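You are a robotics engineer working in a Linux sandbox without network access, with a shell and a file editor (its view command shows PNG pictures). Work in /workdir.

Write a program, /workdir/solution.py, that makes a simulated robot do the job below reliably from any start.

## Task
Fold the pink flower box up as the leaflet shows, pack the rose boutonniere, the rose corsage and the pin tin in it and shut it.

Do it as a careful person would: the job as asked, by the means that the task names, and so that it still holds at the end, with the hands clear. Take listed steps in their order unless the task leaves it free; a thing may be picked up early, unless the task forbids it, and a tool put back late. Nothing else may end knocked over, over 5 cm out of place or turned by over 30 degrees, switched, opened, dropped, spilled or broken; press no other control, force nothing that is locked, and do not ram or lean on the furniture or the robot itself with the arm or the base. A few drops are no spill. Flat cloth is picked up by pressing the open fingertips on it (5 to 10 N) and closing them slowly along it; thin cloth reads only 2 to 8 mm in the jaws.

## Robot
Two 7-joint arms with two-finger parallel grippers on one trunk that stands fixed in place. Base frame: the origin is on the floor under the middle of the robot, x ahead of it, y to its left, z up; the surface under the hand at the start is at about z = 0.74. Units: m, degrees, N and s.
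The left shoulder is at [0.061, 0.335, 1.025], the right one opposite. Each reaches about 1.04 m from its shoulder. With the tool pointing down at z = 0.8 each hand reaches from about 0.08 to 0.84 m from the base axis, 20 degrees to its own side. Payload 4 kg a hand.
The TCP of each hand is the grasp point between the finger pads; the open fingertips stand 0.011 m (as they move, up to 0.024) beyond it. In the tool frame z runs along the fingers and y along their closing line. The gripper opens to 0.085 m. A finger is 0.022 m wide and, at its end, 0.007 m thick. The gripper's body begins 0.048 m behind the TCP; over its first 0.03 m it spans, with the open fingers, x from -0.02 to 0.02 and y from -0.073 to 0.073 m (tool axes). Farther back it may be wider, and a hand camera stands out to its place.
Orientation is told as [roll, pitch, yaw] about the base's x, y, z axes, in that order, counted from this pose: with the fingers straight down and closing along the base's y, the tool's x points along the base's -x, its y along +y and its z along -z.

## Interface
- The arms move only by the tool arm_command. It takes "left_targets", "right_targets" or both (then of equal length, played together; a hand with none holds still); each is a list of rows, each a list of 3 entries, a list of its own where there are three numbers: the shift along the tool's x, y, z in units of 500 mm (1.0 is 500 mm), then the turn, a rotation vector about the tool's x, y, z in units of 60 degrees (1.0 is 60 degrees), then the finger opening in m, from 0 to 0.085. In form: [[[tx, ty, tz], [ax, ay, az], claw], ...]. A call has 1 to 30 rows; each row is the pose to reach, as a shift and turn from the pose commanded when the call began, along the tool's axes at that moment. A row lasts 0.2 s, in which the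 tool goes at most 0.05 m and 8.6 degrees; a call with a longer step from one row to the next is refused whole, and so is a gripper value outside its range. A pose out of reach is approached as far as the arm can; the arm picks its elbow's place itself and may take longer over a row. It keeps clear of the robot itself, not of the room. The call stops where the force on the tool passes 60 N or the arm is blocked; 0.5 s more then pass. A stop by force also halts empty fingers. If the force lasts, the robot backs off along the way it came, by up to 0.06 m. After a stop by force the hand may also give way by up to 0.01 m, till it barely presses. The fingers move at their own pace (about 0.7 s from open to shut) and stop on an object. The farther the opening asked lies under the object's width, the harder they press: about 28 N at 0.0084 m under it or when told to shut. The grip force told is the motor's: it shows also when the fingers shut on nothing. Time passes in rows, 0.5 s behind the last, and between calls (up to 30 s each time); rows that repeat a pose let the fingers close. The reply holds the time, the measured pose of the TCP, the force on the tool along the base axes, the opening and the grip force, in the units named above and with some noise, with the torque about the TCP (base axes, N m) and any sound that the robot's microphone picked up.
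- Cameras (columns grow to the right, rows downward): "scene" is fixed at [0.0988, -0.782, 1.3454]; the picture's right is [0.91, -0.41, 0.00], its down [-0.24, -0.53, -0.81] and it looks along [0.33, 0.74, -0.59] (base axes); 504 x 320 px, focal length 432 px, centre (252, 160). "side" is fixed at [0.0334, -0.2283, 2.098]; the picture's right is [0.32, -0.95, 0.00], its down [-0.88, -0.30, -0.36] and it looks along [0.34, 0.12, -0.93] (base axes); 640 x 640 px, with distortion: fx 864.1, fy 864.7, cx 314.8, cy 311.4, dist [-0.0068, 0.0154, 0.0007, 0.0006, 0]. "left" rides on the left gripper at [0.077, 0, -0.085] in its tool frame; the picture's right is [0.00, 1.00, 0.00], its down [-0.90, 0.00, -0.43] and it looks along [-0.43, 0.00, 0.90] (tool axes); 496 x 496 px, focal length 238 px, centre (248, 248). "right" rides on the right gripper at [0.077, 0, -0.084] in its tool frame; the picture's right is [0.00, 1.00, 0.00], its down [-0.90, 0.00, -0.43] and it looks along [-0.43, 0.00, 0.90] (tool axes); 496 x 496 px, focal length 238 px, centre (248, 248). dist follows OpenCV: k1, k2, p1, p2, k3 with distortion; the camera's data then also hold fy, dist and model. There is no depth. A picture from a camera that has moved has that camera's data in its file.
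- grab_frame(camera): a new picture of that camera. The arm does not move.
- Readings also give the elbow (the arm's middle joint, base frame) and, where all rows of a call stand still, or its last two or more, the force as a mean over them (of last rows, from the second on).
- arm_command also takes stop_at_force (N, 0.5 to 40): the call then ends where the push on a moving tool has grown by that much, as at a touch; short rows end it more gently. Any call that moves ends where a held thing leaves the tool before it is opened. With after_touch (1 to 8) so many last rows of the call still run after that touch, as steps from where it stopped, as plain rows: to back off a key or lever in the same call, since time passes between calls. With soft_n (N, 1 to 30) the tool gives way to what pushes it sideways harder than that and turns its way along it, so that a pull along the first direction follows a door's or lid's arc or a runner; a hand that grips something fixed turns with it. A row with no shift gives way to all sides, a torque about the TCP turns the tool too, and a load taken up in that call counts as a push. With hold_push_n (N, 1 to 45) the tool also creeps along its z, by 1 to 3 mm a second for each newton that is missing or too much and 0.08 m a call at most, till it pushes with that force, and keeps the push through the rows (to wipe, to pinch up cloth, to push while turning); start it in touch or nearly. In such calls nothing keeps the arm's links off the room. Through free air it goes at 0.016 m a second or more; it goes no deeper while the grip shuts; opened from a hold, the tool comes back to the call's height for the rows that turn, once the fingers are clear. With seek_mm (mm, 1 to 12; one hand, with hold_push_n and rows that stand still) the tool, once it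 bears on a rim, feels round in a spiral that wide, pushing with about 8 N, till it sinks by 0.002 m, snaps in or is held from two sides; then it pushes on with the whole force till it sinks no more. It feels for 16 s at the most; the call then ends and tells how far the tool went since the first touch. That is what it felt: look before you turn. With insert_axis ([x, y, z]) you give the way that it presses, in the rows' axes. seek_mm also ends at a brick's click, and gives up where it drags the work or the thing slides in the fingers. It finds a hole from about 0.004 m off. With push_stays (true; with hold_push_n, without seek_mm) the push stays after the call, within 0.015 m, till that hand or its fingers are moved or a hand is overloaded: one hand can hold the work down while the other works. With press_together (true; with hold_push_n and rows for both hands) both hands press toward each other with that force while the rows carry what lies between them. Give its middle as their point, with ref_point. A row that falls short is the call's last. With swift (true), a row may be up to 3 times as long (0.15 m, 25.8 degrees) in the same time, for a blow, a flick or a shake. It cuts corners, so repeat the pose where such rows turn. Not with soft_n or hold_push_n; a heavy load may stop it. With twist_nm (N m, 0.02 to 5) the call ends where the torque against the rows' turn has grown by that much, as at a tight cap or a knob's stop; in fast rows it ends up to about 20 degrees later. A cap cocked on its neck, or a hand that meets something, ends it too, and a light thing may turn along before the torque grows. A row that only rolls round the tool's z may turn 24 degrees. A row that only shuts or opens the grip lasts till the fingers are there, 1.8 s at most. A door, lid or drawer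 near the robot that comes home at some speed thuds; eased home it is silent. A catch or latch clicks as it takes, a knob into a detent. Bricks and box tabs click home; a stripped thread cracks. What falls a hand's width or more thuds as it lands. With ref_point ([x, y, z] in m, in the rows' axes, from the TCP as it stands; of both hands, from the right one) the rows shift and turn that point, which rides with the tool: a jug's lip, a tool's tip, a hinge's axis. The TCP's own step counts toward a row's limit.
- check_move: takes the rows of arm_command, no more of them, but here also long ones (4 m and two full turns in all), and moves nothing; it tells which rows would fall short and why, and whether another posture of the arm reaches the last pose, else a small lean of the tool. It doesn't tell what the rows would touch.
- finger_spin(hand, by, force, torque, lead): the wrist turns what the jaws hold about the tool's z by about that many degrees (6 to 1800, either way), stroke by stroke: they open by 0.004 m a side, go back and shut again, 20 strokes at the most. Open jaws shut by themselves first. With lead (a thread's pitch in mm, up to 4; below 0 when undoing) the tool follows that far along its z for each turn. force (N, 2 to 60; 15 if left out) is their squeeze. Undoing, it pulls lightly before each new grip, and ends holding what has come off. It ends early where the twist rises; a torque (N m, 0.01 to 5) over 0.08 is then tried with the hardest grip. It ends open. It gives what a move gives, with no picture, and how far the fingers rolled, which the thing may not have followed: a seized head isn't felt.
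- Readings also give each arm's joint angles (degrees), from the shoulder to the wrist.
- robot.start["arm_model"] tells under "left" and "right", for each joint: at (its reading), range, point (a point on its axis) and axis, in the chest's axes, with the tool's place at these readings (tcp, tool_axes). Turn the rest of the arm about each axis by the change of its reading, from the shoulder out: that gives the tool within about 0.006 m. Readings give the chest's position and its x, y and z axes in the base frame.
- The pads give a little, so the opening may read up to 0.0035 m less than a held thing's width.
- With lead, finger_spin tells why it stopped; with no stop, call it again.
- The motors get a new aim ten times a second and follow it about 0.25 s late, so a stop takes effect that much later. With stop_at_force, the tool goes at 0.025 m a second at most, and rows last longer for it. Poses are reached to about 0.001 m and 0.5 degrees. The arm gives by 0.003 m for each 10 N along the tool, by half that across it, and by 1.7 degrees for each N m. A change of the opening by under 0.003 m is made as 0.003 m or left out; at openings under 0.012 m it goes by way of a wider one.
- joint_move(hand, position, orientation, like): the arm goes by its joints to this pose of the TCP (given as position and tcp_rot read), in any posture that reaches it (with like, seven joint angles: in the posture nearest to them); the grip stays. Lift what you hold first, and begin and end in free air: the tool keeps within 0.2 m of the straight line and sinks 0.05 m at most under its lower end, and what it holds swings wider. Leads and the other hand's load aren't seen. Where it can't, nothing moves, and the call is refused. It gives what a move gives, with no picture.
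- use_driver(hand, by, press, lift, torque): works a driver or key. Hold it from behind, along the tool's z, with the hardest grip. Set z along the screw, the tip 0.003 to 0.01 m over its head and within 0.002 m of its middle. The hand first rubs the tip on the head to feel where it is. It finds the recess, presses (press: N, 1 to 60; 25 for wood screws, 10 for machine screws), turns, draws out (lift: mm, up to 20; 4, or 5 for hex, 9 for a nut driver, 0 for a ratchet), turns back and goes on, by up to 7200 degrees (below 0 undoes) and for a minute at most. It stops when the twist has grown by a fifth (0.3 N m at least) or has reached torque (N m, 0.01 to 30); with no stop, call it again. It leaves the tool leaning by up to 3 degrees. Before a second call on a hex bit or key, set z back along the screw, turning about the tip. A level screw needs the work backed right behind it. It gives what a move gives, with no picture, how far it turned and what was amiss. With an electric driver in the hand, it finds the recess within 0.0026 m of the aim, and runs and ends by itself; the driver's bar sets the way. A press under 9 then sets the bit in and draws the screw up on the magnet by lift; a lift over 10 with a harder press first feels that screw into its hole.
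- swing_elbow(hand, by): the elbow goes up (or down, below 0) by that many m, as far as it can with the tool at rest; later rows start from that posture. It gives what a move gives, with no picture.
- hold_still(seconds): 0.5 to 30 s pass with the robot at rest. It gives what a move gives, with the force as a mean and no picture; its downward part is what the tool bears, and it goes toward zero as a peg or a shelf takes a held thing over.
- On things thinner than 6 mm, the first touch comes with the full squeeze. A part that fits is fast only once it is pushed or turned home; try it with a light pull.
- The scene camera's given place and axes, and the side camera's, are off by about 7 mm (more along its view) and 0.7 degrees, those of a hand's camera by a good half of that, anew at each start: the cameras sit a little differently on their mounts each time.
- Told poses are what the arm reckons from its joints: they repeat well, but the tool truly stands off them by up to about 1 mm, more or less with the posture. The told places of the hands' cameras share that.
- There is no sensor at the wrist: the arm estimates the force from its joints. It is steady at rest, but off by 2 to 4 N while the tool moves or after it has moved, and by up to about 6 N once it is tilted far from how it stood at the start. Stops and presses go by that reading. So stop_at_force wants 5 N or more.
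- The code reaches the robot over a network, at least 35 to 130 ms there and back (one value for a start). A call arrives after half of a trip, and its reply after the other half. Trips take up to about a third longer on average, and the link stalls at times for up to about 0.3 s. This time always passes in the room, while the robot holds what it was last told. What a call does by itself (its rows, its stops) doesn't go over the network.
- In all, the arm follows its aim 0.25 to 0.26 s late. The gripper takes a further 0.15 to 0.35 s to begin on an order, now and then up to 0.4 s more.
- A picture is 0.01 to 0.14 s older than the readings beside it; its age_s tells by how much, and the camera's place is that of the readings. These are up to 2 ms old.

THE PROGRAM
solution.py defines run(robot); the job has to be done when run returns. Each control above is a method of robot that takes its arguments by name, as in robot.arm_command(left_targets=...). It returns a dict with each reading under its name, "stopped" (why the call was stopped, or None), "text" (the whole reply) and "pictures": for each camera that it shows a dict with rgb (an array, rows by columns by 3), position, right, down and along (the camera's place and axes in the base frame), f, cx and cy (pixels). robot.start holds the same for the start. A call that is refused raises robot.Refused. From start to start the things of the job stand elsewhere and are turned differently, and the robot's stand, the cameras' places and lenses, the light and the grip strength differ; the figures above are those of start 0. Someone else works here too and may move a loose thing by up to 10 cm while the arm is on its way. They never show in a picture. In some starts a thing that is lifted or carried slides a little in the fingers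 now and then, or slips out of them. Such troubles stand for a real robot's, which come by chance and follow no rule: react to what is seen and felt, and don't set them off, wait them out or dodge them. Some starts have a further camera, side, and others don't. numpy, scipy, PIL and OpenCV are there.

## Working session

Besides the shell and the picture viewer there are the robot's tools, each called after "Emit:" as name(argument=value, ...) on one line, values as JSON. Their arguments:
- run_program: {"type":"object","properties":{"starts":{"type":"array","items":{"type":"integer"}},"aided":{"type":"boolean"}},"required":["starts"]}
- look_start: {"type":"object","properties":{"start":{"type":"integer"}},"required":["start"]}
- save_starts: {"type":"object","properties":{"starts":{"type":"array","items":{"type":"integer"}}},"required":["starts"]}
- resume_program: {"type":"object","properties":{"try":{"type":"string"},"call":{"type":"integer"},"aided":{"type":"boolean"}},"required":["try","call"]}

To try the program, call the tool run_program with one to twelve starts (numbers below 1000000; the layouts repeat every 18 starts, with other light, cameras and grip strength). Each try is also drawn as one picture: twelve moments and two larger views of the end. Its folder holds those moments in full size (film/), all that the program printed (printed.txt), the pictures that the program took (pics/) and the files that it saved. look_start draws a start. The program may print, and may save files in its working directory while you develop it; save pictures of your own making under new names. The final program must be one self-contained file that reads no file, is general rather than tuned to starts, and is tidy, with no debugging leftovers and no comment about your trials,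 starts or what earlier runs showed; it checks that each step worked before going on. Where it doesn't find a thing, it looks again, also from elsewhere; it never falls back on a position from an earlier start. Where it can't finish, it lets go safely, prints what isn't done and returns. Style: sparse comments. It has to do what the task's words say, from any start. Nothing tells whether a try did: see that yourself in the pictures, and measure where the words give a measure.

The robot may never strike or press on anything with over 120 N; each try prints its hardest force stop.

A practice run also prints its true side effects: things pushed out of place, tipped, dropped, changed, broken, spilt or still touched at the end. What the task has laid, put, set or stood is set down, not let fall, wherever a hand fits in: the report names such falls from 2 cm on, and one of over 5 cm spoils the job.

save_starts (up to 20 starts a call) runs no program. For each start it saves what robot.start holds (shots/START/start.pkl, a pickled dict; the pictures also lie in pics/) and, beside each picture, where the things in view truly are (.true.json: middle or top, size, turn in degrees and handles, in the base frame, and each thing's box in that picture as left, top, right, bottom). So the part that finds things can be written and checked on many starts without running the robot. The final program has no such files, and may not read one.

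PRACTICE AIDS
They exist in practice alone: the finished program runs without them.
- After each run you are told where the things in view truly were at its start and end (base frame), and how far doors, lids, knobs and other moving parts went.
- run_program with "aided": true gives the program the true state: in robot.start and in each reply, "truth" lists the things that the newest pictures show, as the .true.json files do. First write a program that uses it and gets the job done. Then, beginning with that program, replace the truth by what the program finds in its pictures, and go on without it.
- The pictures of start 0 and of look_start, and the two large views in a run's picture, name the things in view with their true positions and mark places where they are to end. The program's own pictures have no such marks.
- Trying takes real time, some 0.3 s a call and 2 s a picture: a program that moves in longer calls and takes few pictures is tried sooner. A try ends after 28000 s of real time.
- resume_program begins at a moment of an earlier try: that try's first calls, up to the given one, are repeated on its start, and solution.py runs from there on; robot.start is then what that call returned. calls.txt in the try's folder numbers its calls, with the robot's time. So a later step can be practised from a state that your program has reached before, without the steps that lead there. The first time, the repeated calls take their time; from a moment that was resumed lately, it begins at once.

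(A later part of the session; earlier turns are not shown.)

Emit:
run_program(starts=[0,2,9,11,17,16], aided=true)

```text
start 0: the program ran to its end; ended at 543 s after 288 calls; force stops 0; side effects: none; picture: runs/034_start0/film.png
truly, at the start (base frame, m): pink flower box middle [0.463, -0.114, 0.741], turned -14.0 degrees; rose boutonniere middle [0.449, -0.391, 0.753], turned 7.0 degrees; pink flower box inside top [0.464, -0.113, 0.743], turned -14.0 degrees; rose corsage middle [0.588, 0.284, 0.755], turned 21.0 degrees; pin tin middle [0.357, -0.377, 0.75], turned -62.0 degrees; pink flower box left lid wing middle [0.414, 0.124, 0.741], turned to 0.0 degrees (shut 90.0, open 0.0); pink flower box lid middle [0.515, 0.096, 0.741], turned to 0.0 degrees (shut 90.0, open 0.0); pink flower box left back ear middle [0.377, 0.018, 0.741], turned to 0.0 degrees (shut 90.0, open 0.0); pink flower box back wall middle [0.49, -0.007, 0.741], turned to -0.0 degrees (shut 90.0, open 0.0); pink flower box lid flap middle [0.539, 0.194, 0.741], turned to 0.0 degrees (shut 90.0, open 0.0); pink flower box right lid wing middle [0.617, 0.074, 0.741], turned to 0.0 degrees (shut 90.0, open 0.0); pink flower box inner wall middle [0.421, -0.284, 0.741], turned to -0.0 degrees (shut 90.0, open 0.0); pink flower box wall top middle [0.429, -0.253, 0.741], turned to -0.0 degrees (shut 90.0, open 0.0); pink flower box right back ear middle [0.601, -0.037, 0.741], turned to 0.0 degrees (shut 90.0, open 0.0); pink flower box front wall middle [0.437, -0.222, 0.741], turned to -0.0 degrees (shut 90.0, open 0.0); pink flower box left side middle [0.351, -0.086, 0.741], turned to -0.0 degrees (shut 90.0, open 0.0)
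truly, at the end (base frame, m): pink flower box middle [0.449, -0.059, 0.741], turned -1.0 degrees; rose boutonniere middle [0.449, -0.391, 0.753], turned 7.0 degrees; pink flower box inside top [0.449, -0.058, 0.743], turned -1.0 degrees; rose corsage middle [0.588, 0.284, 0.755], turned 21.0 degrees; pin tin middle [0.357, -0.377, 0.75], turned -62.0 degrees; pink flower box inner wall middle [0.448, -0.16, 0.817], turned to 23.9 degrees (shut 90.0, open 0.0); pink flower box wall top middle [0.448, -0.177, 0.79], turned to 50.6 degrees (shut 90.0, open 0.0); pink flower box left back ear middle [0.391, 0.023, 0.772], turned to 82.4 degrees (shut 90.0, open 0.0); pink flower box right back ear middle [0.51, 0.022, 0.773], turned to 82.5 degrees (shut 90.0, open 0.0); pink flower box right front ear middle [0.508, -0.142, 0.773], turned to 83.0 degrees (shut 90.0, open 0.0); pink flower box left front ear middle [0.389, -0.14, 0.772], turned to 84.6 degrees (shut 90.0, open 0.0); pink flower box front wall middle [0.448, -0.159, 0.764], turned to 50.9 degrees (shut 90.0, open 0.0); pink flower box left side middle [0.361, -0.058, 0.771], turned to 86.7 degrees (shut 90.0, open 0.0); pink flower box right side middle [0.538, -0.06, 0.771], turned to 84.7 degrees (shut 90.0, open 0.0); pink flower box back wall middle [0.451, 0.051, 0.741], turned to 0.0 degrees (shut 90.0, open 0.0); pink flower box lid middle [0.452, 0.157, 0.741], turned to -0.0 degrees (shut 90.0, open 0.0)
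truly, parts that move: pink flower box left lid wing turns from 90 (shut) to 0 (open) degrees: 0 at the start, 0 to 0 on the way, 0 at the end; pink flower box lid turns from 90 (shut) to 0 (open) degrees: 0 at the start, -0.2 to 0 on the way, -0 at the end; pink flower box left back ear turns from 90 (shut) to 0 (open) degrees: 0 at the start, -27.9 to 142.4 on the way, 82.4 at the end; pink flower box back wall turns from 90 (shut) to 0 (open) degrees: -0 at the start, -0 to 0.2 on the way, 0 at the end; pink flower box lid flap turns from 90 (shut) to 0 (open) degrees: 0 at the start, 0 to 0 on the way, 0 at the end; pink flower box right lid wing turns from 90 (shut) to 0 (open) degrees: 0 at the start, 0 to 0 on the way, -0 at the end; pink flower box inner wall turns from 90 (shut) to 0 (open) degrees: -0 at the start, -0 to 49.3 on the way, 23.9 at the end; pink flower box wall top turns from 90 (shut) to 0 (open) degrees: -0 at the start, -0 to 96.3 on the way, 50.6 at the end
#189 Trouble in locking the front wall: stopped in row 4 (right hand): the held thing left the tool; the commanded pose is now the meas
#221 Trouble in locking the front wall: stopped in row 4 (right hand): the held thing left the tool; the commanded pose is now the meas
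#252 Trouble in locking the front wall: stopped in row 4 (right hand): the held thing left the tool; the commanded pose is now the meas
#284 Trouble in locking the front wall: stopped in row 4 (right hand): the held thing left the tool; the commanded pose is now the meas
#288 Not done: locking the front wall, creasing the back wall, folding a lid wing, folding the lid flap, standing the box on its floor,

start 2: the program ran to its end; ended at 353 s after 190 calls; force stops 0; side effects: none; picture: runs/034_start2/film.png
truly, at the start (base frame, m): pink flower box middle [0.525, 0.008, 0.741], turned -142.0 degrees; rose boutonniere middle [0.529, -0.336, 0.753], turned 21.0 degrees; pink flower box inside top [0.526, 0.006, 0.743], turned -142.0 degrees; rose corsage middle [0.582, 0.376, 0.755], turned -154.0 degrees; pin tin middle [0.44, -0.34, 0.75], turned 4.0 degrees; pink flower box left front ear middle [0.55, 0.163, 0.741], turned to -0.0 degrees (shut 90.0, open 0.0); pink flower box wall top middle [0.437, 0.121, 0.741], turned to -0.0 degrees (shut 90.0, open 0.0); pink flower box front wall middle [0.457, 0.095, 0.741], turned to -0.0 degrees (shut 90.0, open 0.0); pink flower box inner wall middle [0.417, 0.146, 0.741], turned to -0.0 degrees (shut 90.0, open 0.0); pink flower box left side middle [0.616, 0.079, 0.741], turned to -0.0 degrees (shut 90.0, open 0.0); pink flower box right lid wing middle [0.577, -0.23, 0.741], turned to 0.0 degrees (shut 90.0, open 0.0); pink flower box right back ear middle [0.5, -0.148, 0.741], turned to 0.0 degrees (shut 90.0, open 0.0); pink flower box right front ear middle [0.367, 0.022, 0.741], turned to -0.0 degrees (shut 90.0, open 0.0); pink flower box right side middle [0.433, -0.063,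 0.741], turned to -0.0 degrees (shut 90.0, open 0.0); pink flower box lid middle [0.658, -0.163, 0.741], turned to 0.0 degrees (shut 90.0, open 0.0); pink flower box left back ear middle [0.682, -0.006, 0.741], turned to 0.0 degrees (shut 90.0, open 0.0)
truly, at the end (base frame, m): pink flower box middle [0.436, 0.06, 0.742], turned -177.0 degrees; rose boutonniere middle [0.529, -0.336, 0.753], turned 21.0 degrees; pink flower box inside top [0.436, 0.058, 0.743], turned -177.0 degrees; rose corsage middle [0.582, 0.376, 0.755], turned -154.0 degrees; pin tin middle [0.44, -0.34, 0.75], turned 4.0 degrees; pink flower box back wall middle [0.442, -0.051, 0.742], turned to -0.0 degrees (shut 90.0, open 0.0); pink flower box right side middle [0.321, 0.054, 0.742], turned to 0.1 degrees (shut 90.0, open 0.0); pink flower box left side middle [0.552, 0.066, 0.742], turned to 0.2 degrees (shut 90.0, open 0.0); pink flower box inner wall middle [0.427, 0.235, 0.742], turned to -0.0 degrees (shut 90.0, open 0.0); pink flower box wall top middle [0.429, 0.203, 0.742], turned to 0.0 degrees (shut 90.0, open 0.0); pink flower box right back ear middle [0.326, -0.053, 0.742], turned to 0.4 degrees (shut 90.0, open 0.0); pink flower box front wall middle [0.431, 0.171, 0.742], turned to 0.0 degrees (shut 90.0, open 0.0); pink flower box left back ear middle [0.557, -0.042, 0.742], turned to 0.3 degrees (shut 90.0, open 0.0); pink flower box left front ear middle [0.546, 0.173, 0.742], turned to -0.0 degrees (shut 90.0, open 0.0); pink flower box right front ear middle [0.315, 0.162, 0.742], turned to 0.0 degrees (shut 90.0, open 0.0); pink flower box lid middle [0.447, -0.156, 0.741], turned to 0.0 degrees (shut 90.0, open 0.0)
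truly, parts that move: pink flower box left front ear turns from 90 (shut) to 0 (open) degrees: -0 at the start, -0 to -0 on the way, -0 at the end; pink flower box wall top turns from 90 (shut) to 0 (open) degrees: -0 at the start, -0 to -0 on the way, 0 at the end; pink flower box front wall turns from 90 (shut) to 0 (open) degrees: -0 at the start, -0 to 0.1 on the way, 0 at the end; pink flower box inner wall turns from 90 (shut) to 0 (open) degrees: -0 at the start, -0 to -0 on the way, -0 at the end; pink flower box left side turns from 90 (shut) to 0 (open) degrees: -0 at the start, -0 to 0.2 on the way, 0.2 at the end; pink flower box right lid wing turns from 90 (shut) to 0 (open) degrees: 0 at the start, 0 to 0 on the way, 0 at the end; pink flower box right back ear turns from 90 (shut) to 0 (open) degrees: 0 at the start, 0 to 0.4 on the way, 0.4 at the end; pink flower box right front ear turns from 90 (shut) to 0 (open) degrees: -0 at the start, -0 to -0 on the way, 0 at the end
#71 Trouble in folding a side up: the card hasn't stayed as it was folded
#110 Trouble in folding a side up: the card hasn't stayed as it was folded
#148 Trouble in folding a side up: the card hasn't stayed as it was folded
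#186 Trouble in folding a side up: the card hasn't stayed as it was folded
#190 Not done: folding a side up, folding an ear in, raising the front wall, locking the front wall, creasing the back wall, folding a

start 9: the program ran to its end; ended at 560 s after 297 calls; force stops 0; side effects: none; picture: runs/034_start9/film.png
truly, at the start (base frame, m): pink flower box middle [0.34, -0.202, 0.741], turned -13.0 degrees; rose boutonniere middle [0.489, -0.494, 0.753], turned -27.0 degrees; pink flower box inside top [0.34, -0.2, 0.743], turned -13.0 degrees; rose corsage middle [0.322, 0.243, 0.755], turned 139.0 degrees; pin tin middle [0.586, -0.463, 0.75], turned 84.0 degrees; pink flower box lid middle [0.39, 0.009, 0.741], turned to 0.0 degrees (shut 90.0, open 0.0); pink flower box back wall middle [0.365, -0.094, 0.741], turned to -0.0 degrees (shut 90.0, open 0.0); pink flower box left lid wing middle [0.289, 0.036, 0.741], turned to 0.0 degrees (shut 90.0, open 0.0); pink flower box right lid wing middle [0.492, -0.012, 0.741], turned to 0.0 degrees (shut 90.0, open 0.0); pink flower box lid flap middle [0.413, 0.107, 0.741], turned to 0.0 degrees (shut 90.0, open 0.0); pink flower box left back ear middle [0.252, -0.07, 0.741], turned to 0.0 degrees (shut 90.0, open 0.0); pink flower box right back ear middle [0.477, -0.123, 0.741], turned to 0.0 degrees (shut 90.0, open 0.0); pink flower box left side middle [0.227, -0.175, 0.741], turned to -0.0 degrees (shut 90.0, open 0.0); pink flower box right side middle [0.453, -0.228, 0.741], turned to -0.0 degrees (shut 90.0, open 0.0); pink flower box right front ear middle [0.428, -0.333, 0.741], turned to -0.0 degrees (shut 90.0, open 0.0); pink flower box inner wall middle [0.3, -0.372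, 0.741], turned to -0.0 degrees (shut 90.0, open 0.0)
truly, at the end (base frame, m): pink flower box middle [0.401, -0.068, 0.742], turned -7.0 degrees; rose boutonniere middle [0.489, -0.494, 0.753], turned -27.0 degrees; pink flower box inside top [0.401, -0.066, 0.743], turned -7.0 degrees; rose corsage middle [0.32, 0.249, 0.755], turned 159.0 degrees; pin tin middle [0.586, -0.463, 0.75], turned 84.0 degrees; pink flower box inner wall middle [0.389, -0.159, 0.806], turned to 58.1 degrees (shut 90.0, open 0.0); pink flower box right back ear middle [0.471, 0.006, 0.773], turned to 81.9 degrees (shut 90.0, open 0.0); pink flower box left back ear middle [0.353, 0.022, 0.772], turned to 82.0 degrees (shut 90.0, open 0.0); pink flower box wall top middle [0.386, -0.185, 0.79], turned to 45.1 degrees (shut 90.0, open 0.0); pink flower box left side middle [0.314, -0.056, 0.771], turned to 86.6 degrees (shut 90.0, open 0.0); pink flower box right side middle [0.49, -0.079, 0.771], turned to 84.7 degrees (shut 90.0, open 0.0); pink flower box back wall middle [0.415, 0.042, 0.742], turned to 1.0 degrees (shut 90.0, open 0.0); pink flower box front wall middle [0.388, -0.167, 0.764], turned to 50.1 degrees (shut 90.0, open 0.0); pink flower box right front ear middle [0.45, -0.156, 0.773], turned to 82.8 degrees (shut 90.0, open 0.0); pink flower box left front ear middle [0.332, -0.14, 0.772], turned to 84.4 degrees (shut 90.0, open 0.0); pink flower box lid middle [0.429, 0.147, 0.745], turned to 1.1 degrees (shut 90.0, open 0.0)
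truly, parts that move: pink flower box lid turns from 90 (shut) to 0 (open) degrees: 0 at the start, -0.2 to 2 on the way, 1.1 at the end; pink flower box back wall turns from 90 (shut) to 0 (open) degrees: -0 at the start, -0 to 1.8 on the way, 1 at the end; pink flower box left lid wing turns from 90 (shut) to 0 (open) degrees: 0 at the start, 0 to 0.2 on the way, 0.2 at the end; pink flower box right lid wing turns from 90 (shut) to 0 (open) degrees: 0 at the start, 0 to 1.1 on the way, 1.1 at the end; pink flower box lid flap turns from 90 (shut) to 0 (open) degrees: 0 at the start, 0 to 0.2 on the way, 0.2 at the end; pink flower box left back ear turns from 90 (shut) to 0 (open) degrees: 0 at the start, -27.9 to 141.8 on the way, 82 at the end; pink flower box right back ear turns from 90 (shut) to 0 (open) degrees: 0 at the start, -20 to 141 on the way, 81.9 at the end; pink flower box left side turns from 90 (shut) to 0 (open) degrees: -0 at the start, -0 to 146.9 on the way, 86.6 at the end
#203 Trouble in locking the front wall: stopped in row 4 (right hand): the held thing left the tool; the commanded pose is now the meas
#235 Trouble in locking the front wall: stopped in row 4 (right hand): the held thing left the tool; the commanded pose is now the meas
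#274 Trouble in locking the front wall: stopped in row 4 (right hand): the held thing left the tool; the commanded pose is now the meas
#293 Trouble in locking the front wall: the box isn't seen where it should be
#297 Not done: locking the front wall, creasing the back wall, folding a lid wing, folding the lid flap, standing the box on its floor,

start 11: the program ran to its end; ended at 349 s after 192 calls; force stops 0; side effects: none; picture: runs/034_start11/film.png
truly, at the start (base frame, m): pink flower box middle [0.562, -0.049, 0.741], turned 9.0 degrees; rose boutonniere middle [0.561, -0.289, 0.753], turned -17.0 degrees; pink flower box inside top [0.562, -0.047, 0.743], turned 9.0 degrees; rose corsage middle [0.566, 0.363, 0.755], turned 153.0 degrees; pin tin middle [0.578, -0.418, 0.75], turned 82.0 degrees; pink flower box lid middle [0.53, 0.165, 0.741], turned to 0.0 degrees (shut 90.0, open 0.0); pink flower box back wall middle [0.545, 0.061, 0.741], turned to -0.0 degrees (shut 90.0, open 0.0); pink flower box left lid wing middle [0.426, 0.152, 0.741], turned to 0.0 degrees (shut 90.0, open 0.0); pink flower box right lid wing middle [0.632, 0.184, 0.741], turned to 0.0 degrees (shut 90.0, open 0.0); pink flower box left back ear middle [0.432, 0.04, 0.741], turned to 0.0 degrees (shut 90.0, open 0.0); pink flower box lid flap middle [0.514, 0.265, 0.741], turned to 0.0 degrees (shut 90.0, open 0.0); pink flower box right back ear middle [0.66, 0.075, 0.741], turned to 0.0 degrees (shut 90.0, open 0.0); pink flower box left side middle [0.448, -0.066, 0.741], turned to -0.0 degrees (shut 90.0, open 0.0); pink flower box right side middle [0.677, -0.031, 0.741], turned to -0.0 degrees (shut 90.0, open 0.0); pink flower box left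 front ear middle [0.464, -0.173, 0.741], turned to -0.0 degrees (shut 90.0, open 0.0); pink flower box inner wall middle [0.589, -0.222, 0.741], turned to -0.0 degrees (shut 90.0, open 0.0)
truly, at the end (base frame, m): pink flower box middle [0.434, -0.034, 0.742], turned -3.0 degrees; rose boutonniere middle [0.561, -0.289, 0.753], turned -17.0 degrees; pink flower box inside top [0.435, -0.033, 0.743], turned -3.0 degrees; rose corsage middle [0.566, 0.363, 0.755], turned 153.0 degrees; pin tin middle [0.578, -0.418, 0.75], turned 82.0 degrees; pink flower box back wall middle [0.44, 0.076, 0.742], turned to 0.0 degrees (shut 90.0, open 0.0); pink flower box left side middle [0.319, -0.029, 0.742], turned to 0.1 degrees (shut 90.0, open 0.0); pink flower box inner wall middle [0.426, -0.209, 0.742], turned to -0.0 degrees (shut 90.0, open 0.0); pink flower box wall top middle [0.428, -0.177, 0.742], turned to 0.0 degrees (shut 90.0, open 0.0); pink flower box right side middle [0.55, -0.04, 0.742], turned to 0.2 degrees (shut 90.0, open 0.0); pink flower box left back ear middle [0.324, 0.078, 0.742], turned to 0.7 degrees (shut 90.0, open 0.0); pink flower box front wall middle [0.429, -0.145, 0.742], turned to -0.0 degrees (shut 90.0, open 0.0); pink flower box right back ear middle [0.555, 0.068, 0.742], turned to 0.2 degrees (shut 90.0, open 0.0); pink flower box right front ear middle [0.545, -0.147, 0.742], turned to 0.1 degrees (shut 90.0, open 0.0); pink flower box left front ear middle [0.314, -0.137, 0.742], turned to 0.1 degrees (shut 90.0, open 0.0); pink flower box lid middle [0.444, 0.182, 0.742], turned to -0.0 degrees (shut 90.0, open 0.0)
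truly, parts that move: pink flower box lid turns from 90 (shut) to 0 (open) degrees: 0 at the start, -0.1 to 0 on the way, -0 at the end; pink flower box back wall turns from 90 (shut) to 0 (open) degrees: -0 at the start, -0 to 0.1 on the way, 0 at the end; pink flower box left lid wing turns from 90 (shut) to 0 (open) degrees: 0 at the start, 0 to 0 on the way, 0 at the end; pink flower box right lid wing turns from 90 (shut) to 0 (open) degrees: 0 at the start, 0 to 0 on the way, 0 at the end; pink flower box left back ear turns from 90 (shut) to 0 (open) degrees: 0 at the start, 0 to 0.8 on the way, 0.7 at the end; pink flower box lid flap turns from 90 (shut) to 0 (open) degrees: 0 at the start, 0 to 0 on the way, 0 at the end; pink flower box right back ear turns from 90 (shut) to 0 (open) degrees: 0 at the start, 0 to 0.2 on the way, 0.2 at the end; pink flower box left side turns from 90 (shut) to 0 (open) degrees: -0 at the start, -0.3 to 0.1 on the way, 0.1 at the end
#71 Trouble in folding a side up: the card hasn't stayed as it was folded
#111 Trouble in folding a side up: the card hasn't stayed as it was folded
#150 Trouble in folding a side up: the card hasn't stayed as it was folded
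#188 Trouble in folding a side up: the card hasn't stayed as it was folded
#192 Not done: folding a side up, folding an ear in, raising the front wall, locking the front wall, creasing the back wall, folding a

start 17: the program ran to its end; ended at 897 s after 489 calls; force stops 0; side effects: none; picture: runs/034_start17/film.png
truly, at the start (base frame, m): pink flower box middle [0.61, 0.078, 0.741], turned -174.0 degrees; rose boutonniere middle [0.724, -0.297, 0.753], turned -3.0 degrees; pink flower box inside top [0.61, 0.077, 0.743], turned -174.0 degrees; rose corsage middle [0.718, 0.47, 0.755], turned -47.0 degrees; pin tin middle [0.8, -0.382, 0.75], turned 141.0 degrees; pink flower box right lid wing middle [0.528, -0.151, 0.741], turned to 0.0 degrees (shut 90.0, open 0.0); pink flower box lid middle [0.632, -0.137, 0.741], turned to 0.0 degrees (shut 90.0, open 0.0); pink flower box lid flap middle [0.642, -0.237, 0.741], turned to 0.0 degrees (shut 90.0, open 0.0); pink flower box right back ear middle [0.506, -0.041, 0.741], turned to 0.0 degrees (shut 90.0, open 0.0); pink flower box back wall middle [0.621, -0.032, 0.741], turned to -0.0 degrees (shut 90.0, open 0.0); pink flower box right front ear middle [0.484, 0.174, 0.741], turned to -0.0 degrees (shut 90.0, open 0.0); pink flower box left lid wing middle [0.736, -0.13, 0.741], turned to 0.0 degrees (shut 90.0, open 0.0); pink flower box right side middle [0.495, 0.066, 0.741], turned to -0.0 degrees (shut 90.0, open 0.0); pink flower box front wall middle [0.598, 0.189, 0.741], turned to -0.0 degrees (shut 90.0, open 0.0); pink flower box wall top middle [0.595, 0.221, 0.741], turned to -0.0 degrees (shut 90.0, open 0.0); pink flower box inner wall middle [0.592, 0.252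, 0.741], turned to -0.0 degrees (shut 90.0, open 0.0)
truly, at the end (base frame, m): pink flower box middle [0.502, 0.057, 0.741], turned -179.0 degrees; rose boutonniere middle [0.536, 0.096, 0.771], turned -96.0 degrees; pink flower box inside top [0.502, 0.055, 0.743], turned -179.0 degrees; rose corsage middle [0.718, 0.47, 0.755], turned -47.0 degrees; pin tin middle [0.8, -0.382, 0.75], turned 141.0 degrees; pink flower box lid flap middle [0.507, -0.183, 0.899], turned to 63.0 degrees (shut 90.0, open 0.0); pink flower box right lid wing middle [0.401, -0.134, 0.829], turned to 0.2 degrees (shut 90.0, open 0.0); pink flower box lid middle [0.506, -0.129, 0.827], turned to -0.0 degrees (shut 90.0, open 0.0); pink flower box left lid wing middle [0.589, -0.116, 0.846], turned to 86.2 degrees (shut 90.0, open 0.0); pink flower box wall top middle [0.5, 0.135, 0.8], turned to 80.9 degrees (shut 90.0, open 0.0); pink flower box right front ear middle [0.443, 0.134, 0.771], turned to 89.6 degrees (shut 90.0, open 0.0); pink flower box inner wall middle [0.5, 0.132, 0.772], turned to 98.3 degrees (shut 90.0, open 0.0); pink flower box front wall middle [0.5, 0.139, 0.771], turned to 89.6 degrees (shut 90.0, open 0.0); pink flower box left front ear middle [0.558, 0.137, 0.771], turned to 89.6 degrees (shut 90.0, open 0.0); pink flower box right side middle [0.415, 0.055, 0.771], turned to 88.7 degrees (shut 90.0, open 0.0); pink flower box right back ear middle [0.446, -0.025, 0.771], turned to 84.8 degrees (shut 90.0, open 0.0)
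truly, parts that move: pink flower box right lid wing turns from 90 (shut) to 0 (open) degrees: 0 at the start, 0 to 0.2 on the way, 0.2 at the end; pink flower box lid turns from 90 (shut) to 0 (open) degrees: 0 at the start, -0.4 to 0.8 on the way, -0 at the end; pink flower box lid flap turns from 90 (shut) to 0 (open) degrees: 0 at the start, 0 to 111.2 on the way, 63 at the end; pink flower box right back ear turns from 90 (shut) to 0 (open) degrees: 0 at the start, -27.3 to 139.9 on the way, 84.8 at the end; pink flower box back wall turns from 90 (shut) to 0 (open) degrees: -0 at the start, -0.1 to 50.2 on the way, 39.2 at the end; pink flower box right front ear turns from 90 (shut) to 0 (open) degrees: -0 at the start, -27.4 to 140.2 on the way, 89.6 at the end; pink flower box left lid wing turns from 90 (shut) to 0 (open) degrees: 0 at the start, 0 to 146.5 on the way, 86.2 at the end; pink flower box right side turns from 90 (shut) to 0 (open) degrees: -0 at the start, -0 to 146.2 on the way, 88.7 at the end
#191 Trouble in locking the front wall: stopped in row 3 (left hand): the held thing left the tool; the commanded pose is now the measu
#224 Trouble in locking the front wall: stopped in row 3 (left hand): the held thing left the tool; the commanded pose is now the measu
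#302 Trouble in folding a lid wing: a place is out of reach
#426 Trouble in packing the rose boutonniere: stopped in row 5 (right hand): the held thing left the tool; the commanded pose is now th
#449 Trouble in packing the rose boutonniere: the rose boutonniere isn't to be seen
#469 Trouble in packing the rose boutonniere: the rose boutonniere isn't to be seen
#489 Trouble in packing the rose boutonniere: the rose boutonniere isn't to be seen
#489    items bout [ 35. -36.  31.] t116 cors [ 226. -406.   15.] t0 in [289. 448.  10.] t0
#489 Not done: packing the rose boutonniere, packing the rose corsage, packing the pin tin, shutting the lid

start 16: the program ran to its end; ended at 573 s after 301 calls; force stops 0; side effects: none; picture: runs/034_start16/film.png
truly, at the start (base frame, m): pink flower box middle [0.527, 0.234, 0.741], turned 153.0 degrees; rose boutonniere middle [0.594, -0.198, 0.753], turned 19.0 degrees; pink flower box inside top [0.527, 0.232, 0.743], turned 153.0 degrees; rose corsage middle [0.446, 0.52, 0.755], turned -28.0 degrees; pin tin middle [0.499, -0.212, 0.75], turned 31.0 degrees; pink flower box right front ear middle [0.473, 0.382, 0.741], turned to -0.0 degrees (shut 90.0, open 0.0); pink flower box wall top middle [0.592, 0.361, 0.741], turned to -0.0 degrees (shut 90.0, open 0.0); pink flower box front wall middle [0.577, 0.333, 0.741], turned to -0.0 degrees (shut 90.0, open 0.0); pink flower box inner wall middle [0.606, 0.39, 0.741], turned to -0.0 degrees (shut 90.0, open 0.0); pink flower box right side middle [0.424, 0.286, 0.741], turned to -0.0 degrees (shut 90.0, open 0.0); pink flower box left front ear middle [0.679, 0.278, 0.741], turned to -0.0 degrees (shut 90.0, open 0.0); pink flower box lid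 flap middle [0.384, -0.049, 0.741], turned to 0.0 degrees (shut 90.0, open 0.0); pink flower box left lid wing middle [0.521, -0.01, 0.741], turned to 0.0 degrees (shut 90.0, open 0.0); pink flower box right back ear middle [0.376, 0.19, 0.741], turned to 0.0 degrees (shut 90.0, open 0.0); pink flower box left side middle [0.631, 0.181, 0.741], turned to -0.0 degrees (shut 90.0, open 0.0); pink flower box lid middle [0.43, 0.041, 0.741], turned to 0.0 degrees (shut 90.0, open 0.0)
truly, at the end (base frame, m): pink flower box middle [0.496, 0.202, 0.741], turned 173.0 degrees; rose boutonniere middle [0.594, -0.198, 0.753], turned 19.0 degrees; pink flower box inside top [0.496, 0.2, 0.743], turned 173.0 degrees; rose corsage middle [0.446, 0.52, 0.755], turned -28.0 degrees; pin tin middle [0.499, -0.212, 0.75], turned 31.0 degrees; pink flower box inner wall middle [0.507, 0.294, 0.809], turned to 51.9 degrees (shut 90.0, open 0.0); pink flower box wall top middle [0.509, 0.318, 0.791], turned to 43.1 degrees (shut 90.0, open 0.0); pink flower box right back ear middle [0.427, 0.127, 0.773], turned to 82.5 degrees (shut 90.0, open 0.0); pink flower box left front ear middle [0.565, 0.276, 0.773], turned to 83.2 degrees (shut 90.0, open 0.0); pink flower box left back ear middle [0.546, 0.113, 0.773], turned to 82.3 degrees (shut 90.0, open 0.0); pink flower box right front ear middle [0.446, 0.289, 0.773], turned to 84.1 degrees (shut 90.0, open 0.0); pink flower box front wall middle [0.507, 0.301, 0.764], turned to 51.7 degrees (shut 90.0, open 0.0); pink flower box right side middle [0.408, 0.212, 0.771], turned to 85.9 degrees (shut 90.0, open 0.0); pink flower box left side middle [0.584, 0.192, 0.771], turned to 84.8 degrees (shut 90.0, open 0.0); pink flower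 box back wall middle [0.483, 0.092, 0.742], turned to 0.0 degrees (shut 90.0, open 0.0); pink flower box lid middle [0.471, -0.013, 0.742], turned to -0.0 degrees (shut 90.0, open 0.0)
truly, parts that move: pink flower box right front ear turns from 90 (shut) to 0 (open) degrees: -0 at the start, -26.4 to 142.8 on the way, 84.1 at the end; pink flower box wall top turns from 90 (shut) to 0 (open) degrees: -0 at the start, -0 to 76 on the way, 43.1 at the end; pink flower box front wall turns from 90 (shut) to 0 (open) degrees: -0 at the start, -0 to 91.3 on the way, 51.7 at the end; pink flower box inner wall turns from 90 (shut) to 0 (open) degrees: -0 at the start, -0 to 93.4 on the way, 51.9 at the end; pink flower box right side turns from 90 (shut) to 0 (open) degrees: -0 at the start, -0 to 146 on the way, 85.9 at the end; pink flower box left front ear turns from 90 (shut) to 0 (open) degrees: -0 at the start, -19.3 to 141.6 on the way, 83.2 at the end; pink flower box lid flap turns from 90 (shut) to 0 (open) degrees: 0 at the start, 0 to 0 on the way, 0 at the end; pink flower box left lid wing turns from 90 (shut) to 0 (open) degrees: 0 at the start, 0 to 0 on the way, 0 at the end
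#195 Trouble in locking the front wall: stopped in row 3 (left hand): the held thing left the tool; the commanded pose is now the measu
#228 Trouble in locking the front wall: stopped in row 4 (left hand): the held thing left the tool; the commanded pose is now the measu
#263 Trouble in locking the front wall: stopped in row 3 (left hand): the held thing left the tool; the commanded pose is now the measu
#297 Trouble in locking the front wall: stopped in row 3 (left hand): the held thing left the tool; the commanded pose is now the measu
#301 Not done: locking the front wall, creasing the back wall, folding a lid wing, folding the lid flap, standing the box on its floor,
```

```bash
cd /workdir && ls && wc -l src/*.py dev/*.py && cat src/10_core.py
```

```text
build.sh
dev
old
pics
runs
shots
solution.py
src
start0
  266 src/10_core.py
  216 src/20_see.py
   63 src/25_plan.py
  187 src/30_bench.py
  373 src/40_fold.py
   68 dev/base.py
   13 dev/calls.py
   65 dev/exp.py
   24 dev/geo.py
  160 dev/harness.py
   63 dev/kin.py
   54 dev/main.py
   69 dev/main_front.py
  129 dev/main_full.py
   12 dev/maps.py
   60 dev/mock.py
   21 dev/off.py
   25 dev/rect.py
   13 dev/show.py
   12 dev/t1.py
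   30 dev/t2.py
   16 dev/t3.py
   18 dev/t4.py
   15 dev/t5.py
 1972 total
"""Folds the pink mailer box as its leaflet shows, packs the flowers and the pin tin, and shuts it."""
import math
from collections import namedtuple
from functools import partial

import cv2
import numpy as np
from scipy.optimize import least_squares
from scipy.spatial.transform import Rotation as Rot

HANDS = ("left", "right")
DOWN = np.diag([-1.0, 1.0, -1.0])
AHEAD, ALONG, UP = np.eye(3)
OPEN = 0.085
TABLE = 0.74
FOLDED, STRETCHED = 0.268, 0.715  # the usable distances from shoulder to wrist
WRIST = 0.31  # from wrist to TCP

# The blank's measures and the fingertip's thickness, in mm.
CARD = 3.0
HALF_X, HALF_Y = 86.5, 81.6
WALL, WING, FLAP = 58.4, 51.0, 49.0
EAR_Y, LID_Y, FLAP_Y, WING_X = 78.3, 139.8, 292.7, 82.1
FINGER = 7.0

# How each item looks from above (mm), where it is gripped, and where in the box the fingers set it down.
Item = namedtuple("Item", "name pink round seen_at area spread from_tail width approach grip_at place")
ITEMS = (Item("rose boutonniere", False, False, 9, (600, 1900), (3.5, 9.8), 25, 12, 36, 2, (34, -8)),
         Item("rose corsage", True, False, 20, (800, 2500), (5.0, 12.0), 0, 42, 66, 2, (-20, -18)),
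         Item("pin tin", False, True, 12, (1500, 3600), (11.0, 15.0), 0, 50, 74, 5, (12, 46)))


class Trouble(Exception):
    pass


def sin(deg):
    return math.sin(math.radians(deg))


def cos(deg):
    return math.cos(math.radians(deg))


def wrap(deg):
    return (deg + 180) % 360 - 180


def bearing(v):
    return math.degrees(math.atan2(v[1], v[0]))


def unit(v):
    v = np.asarray(v, float)
    return v / np.linalg.norm(v)


def rot(axis, deg):
    return Rot.from_rotvec(unit(axis) * math.radians(deg)).as_matrix()


def from_rpy(rpy):
    return Rot.from_euler("xyz", rpy, degrees=True).as_matrix() @ DOWN


def to_rpy(R):
    return Rot.from_matrix(R @ DOWN).as_euler("xyz", degrees=True)


def aim(along, camera):
    """Tool axes with the fingers pointing along one direction and the camera standing out toward another."""
    z = unit(along)
    x = unit(camera - z * (z @ camera))
    return np.column_stack([x, np.cross(z, x), z])


def tip_length(gap):
    """How far the fingertips stand beyond the TCP."""
    return math.sqrt(0.05715 ** 2 - (gap / 2 - 0.0052) ** 2) - 0.0328


def other(hand):
    return HANDS[hand == "left"]


class Chain:
    """An arm's kinematics, from the model that the robot tells."""

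    def __init__(self, start, hand):
        model = start["arm_model"][hand]
        C, c = np.array(start["chest axes"]).T, np.array(start["chest position"])
        self.at = np.array(model["at"], float)
        self.limit = np.array(model["range"], float)
        self.point = np.array(model["point"]) @ C.T + c
        self.axis = np.array([unit(C @ a) for a in model["axis"]])
        self.tcp = C @ np.array(model["tcp"]) + c
        self.R = from_rpy(start[hand + "_tcp_rot"])
        self.side = 1 if hand == "left" else -1
        self.shoulder = self.point[1]

    def forward(self, q):
        turns = Rot.from_rotvec(self.axis * np.radians(q - self.at)[:, None]).as_matrix()
        R, t = np.eye(3), np.zeros(3)
        points, axes = np.empty((7, 3)), np.empty((7, 3))
        for i in range(7):
            points[i], axes[i] = R @ self.point[i] + t, R @ self.axis[i]
            t = t + R @ (self.point[i] - turns[i] @ self.point[i])
            R = R @ turns[i]
        return R @ self.tcp + t, R @ self.R, points, axes

    def solve(self, p, R, seed, swivel=0.0):
        q = np.array(seed, float)
        for _ in range(60):
            fp, fR, points, axes = self.forward(q)
            e = np.r_[p - fp, 0.3 * Rot.from_matrix(R @ fR.T).as_rotvec()]
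            J = np.vstack([np.cross(axes, fp - points).T, 0.3 * axes.T])
            inverse = J.T @ np.linalg.inv(J @ J.T + 1e-4 * np.eye(6))
            d = inverse @ e + (np.eye(7) - inverse @ J)[:, 2] * math.radians(swivel - q[2]) * 0.5
            if np.linalg.norm(e) < 3e-4 and np.abs(d).max() < 3e-3:
                break
            q += np.degrees(d * min(1, 0.5 / np.abs(d).max()))
        return q, float(np.linalg.norm(e))

    def wrist(self, p, R):
        return p - WRIST * R[:, 2] - self.shoulder

    def strain(self, p, R):
        """How far a pose lies beyond the arm's reach, or (below 0) too near its shoulder."""
        extent = np.linalg.norm(self.wrist(p, R))
        return extent - np.clip(extent, FOLDED, STRETCHED)

    def roll(self, p, R):
        """How far the camera is turned from pointing away from the shoulder; the last joint ends near 180."""
        return wrap(bearing(R[:, 0]) - bearing(self.wrist(p, R)))

    def within(self, p, R):
        """The nearest place at the same height that is in reach."""
        for _ in range(3):
            p = p - self.strain(p, R) * unit(self.wrist(p, R) * (1, 1, 0))
        return p

    def posture(self, p, R):
        """Elbow-up joint angles for a pose, or None."""
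        for swivel in (0, -25, 25):
            for roll in (90, -90):
                q, e = self.solve(p, R, [-self.side * bearing(self.wrist(p, R)), 25, swivel, 85, 0, 70, roll], swivel)
                q = wrap(q)
                if e < 2e-3 and np.all(q > self.limit[:, 0] + 3) and np.all(q < self.limit[:, 1] - 3):
                    return q
        return None


class Arms:
    """Moves both hands through poses (position, axes, opening) given in the base frame."""

    def __init__(self, robot):
        self.robot = robot
        self.last = robot.start
        self.chain = {h: Chain(robot.start, h) for h in HANDS}
        self.cmd = {h: self.pose(h) for h in HANDS}
        self.claw = {h: min(OPEN, self.gap(h)) for h in HANDS}
        self.clicks = 0

    def pose(self, hand):
        return np.array(self.last[hand + "_position"], float), from_rpy(self.last[hand + "_tcp_rot"])

    def gap(self, hand):
        return self.last[hand + "_finger_gap"]

    def force(self, hand):
        return np.array(self.last[hand + "_wrist_force"], float)

    def _steps(self, hand, way, step, turn):
        (p, R), claw, poses = self.cmd[hand], self.claw[hand], []
        for q, S, c in way:
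            spin = Rot.from_matrix(R.T @ S).as_rotvec()
            n = max(1, math.ceil(max(np.linalg.norm(q - p) / step, math.degrees(np.linalg.norm(spin)) / turn) - 1e-6))
            poses += [(p + (q - p) * k, R @ Rot.from_rotvec(spin * k).as_matrix(), claw + (c - claw) * k)
                      for k in np.arange(1, n + 1) / n]
            p, R, claw = q, S, c
        return poses

    def _rows(self, hand, poses):
        p, R = self.cmd[hand]
        return [[(R.T @ (q - p) / 0.5).tolist(), (Rot.from_matrix(R.T @ S).as_rotvec() / math.radians(60)).tolist(),
                 float(np.clip(c, 0, OPEN))] for q, S, c in poses]

    def move(self, ways, step=0.03, turn=7.0, rest=0, touch=False, **options):
        """Any stop raises Trouble, but for the touch that is asked for."""
        paths = {h: self._steps(h, way, step, turn) for h, way in ways.items()}
        n = max(map(len, paths.values())) + rest
        for path in paths.values():
            path += [path[-1]] * (n - len(path))
        for part in np.array_split(np.arange(n), math.ceil(n / 30)):
            rows = {h + "_targets": self._rows(h, path[part[0]:part[-1] + 1]) for h, path in paths.items()}
            self.last = self.robot.arm_command(**rows, **options)
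            self.clicks += self.last["text"].count("click")
            for h, path in paths.items():
                q, S, self.claw[h] = path[part[-1]]
                self.cmd[h] = q, S
            stop = self.last["stopped"] or "out of reach" in self.last["text"] and "a place is out of reach"
            if stop:
                self.cmd.update({h: self.pose(h) for h in (HANDS if self.last["stopped"] else paths)})
                if touch and "force on the tool changed" in stop:
                    return
                raise Trouble(stop)

    def travel(self, hand, p, R):
        """Goes round the shoulder to a pose, rolling the wrist the way that its range allows."""
        chain, ends, tilts = self.chain[hand], [], []
        for q, S in (self.cmd[hand], (p, R)):
            wrist = chain.wrist(q, S)
            ends.append([np.linalg.norm(wrist[:2]), bearing(wrist), q[2], chain.roll(q, S)])
            tilts.append(rot(UP, -bearing(S[:, 0])) @ S)
        change, tilt = np.subtract(ends[1], ends[0]), Rot.from_matrix(tilts[0].T @ tilts[1]).as_rotvec()
        rows = max(np.linalg.norm(p - self.cmd[hand][0]) / 0.035, abs(change[1] + change[3]) / 7, 1)
        way = []
        for k in np.linspace(0, 1, math.ceil(rows) + 1)[1:]:
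            radius, side, z, roll = ends[0] + change * k
            S = rot(UP, side + roll) @ tilts[0] @ Rot.from_rotvec(tilt * k).as_matrix()
            x, y, _ = chain.shoulder + radius * np.array([cos(side), sin(side), 0]) + WRIST * S[:, 2]
            way.append((np.array([x, y, z]), S, self.claw[hand]))
        self.move({hand: way}, step=0.045, turn=8.4, rest=1)

    def lift(self, hand, z):
        p, R = self.cmd[hand]
        self.move({hand: [(self.chain[hand].within(np.array([p[0], p[1], z]), R), R, self.claw[hand])]})

    def shift(self, hand, by, step=0.03, rest=0):
        p, R = self.cmd[hand]
        self.move({hand: [(p + by, R, self.claw[hand])]}, step, rest=rest)

    def grip(self, hand, gap):
        self.claw[hand] = gap
        self.move({hand: [(*self.cmd[hand], gap)]}, rest=5)

    def swing(self, hand, p, R):
        """Goes to a pose in free air by the joints, into an elbow-up posture."""
        like = self.chain[hand].posture(p, R)
        if like is None:
            raise Trouble("a place is out of reach")
        self.last = self.robot.joint_move(hand=hand, position=p.tolist(), orientation=to_rpy(R).tolist(), like=like.tolist())
        self.cmd[hand] = self.pose(hand) if self.last["stopped"] else (p, R)


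class Frame:
    """The box's axes, in mm: origin under the middle of its floor, Y toward the lid, X across, away from the robot."""

    def __init__(self, origin, heading):
        self.origin = np.array(origin, float)
        self.heading = wrap(heading)
        Y = np.array([cos(heading), sin(heading), 0.0])
        self.M = np.column_stack([np.cross(Y, UP) * np.sign(Y[1]), Y, UP])

    def point(self, P):
        return self.origin + np.asarray(P, float) @ self.M.T / 1000

    def local(self, p):
        return (np.asarray(p, float) - self.origin) @ self.M * 1000

    def pose(self, tip, along, camera, gap=0.0):
        R = aim(self.M @ along, self.M @ camera)
        return self.point(tip) - R[:, 2] * tip_length(gap), R, gap

    def toward(self, goal, slide, turn):
        return Frame(self.origin + (goal.origin - self.origin) * slide, self.heading + wrap(goal.heading - self.heading) * turn)
```

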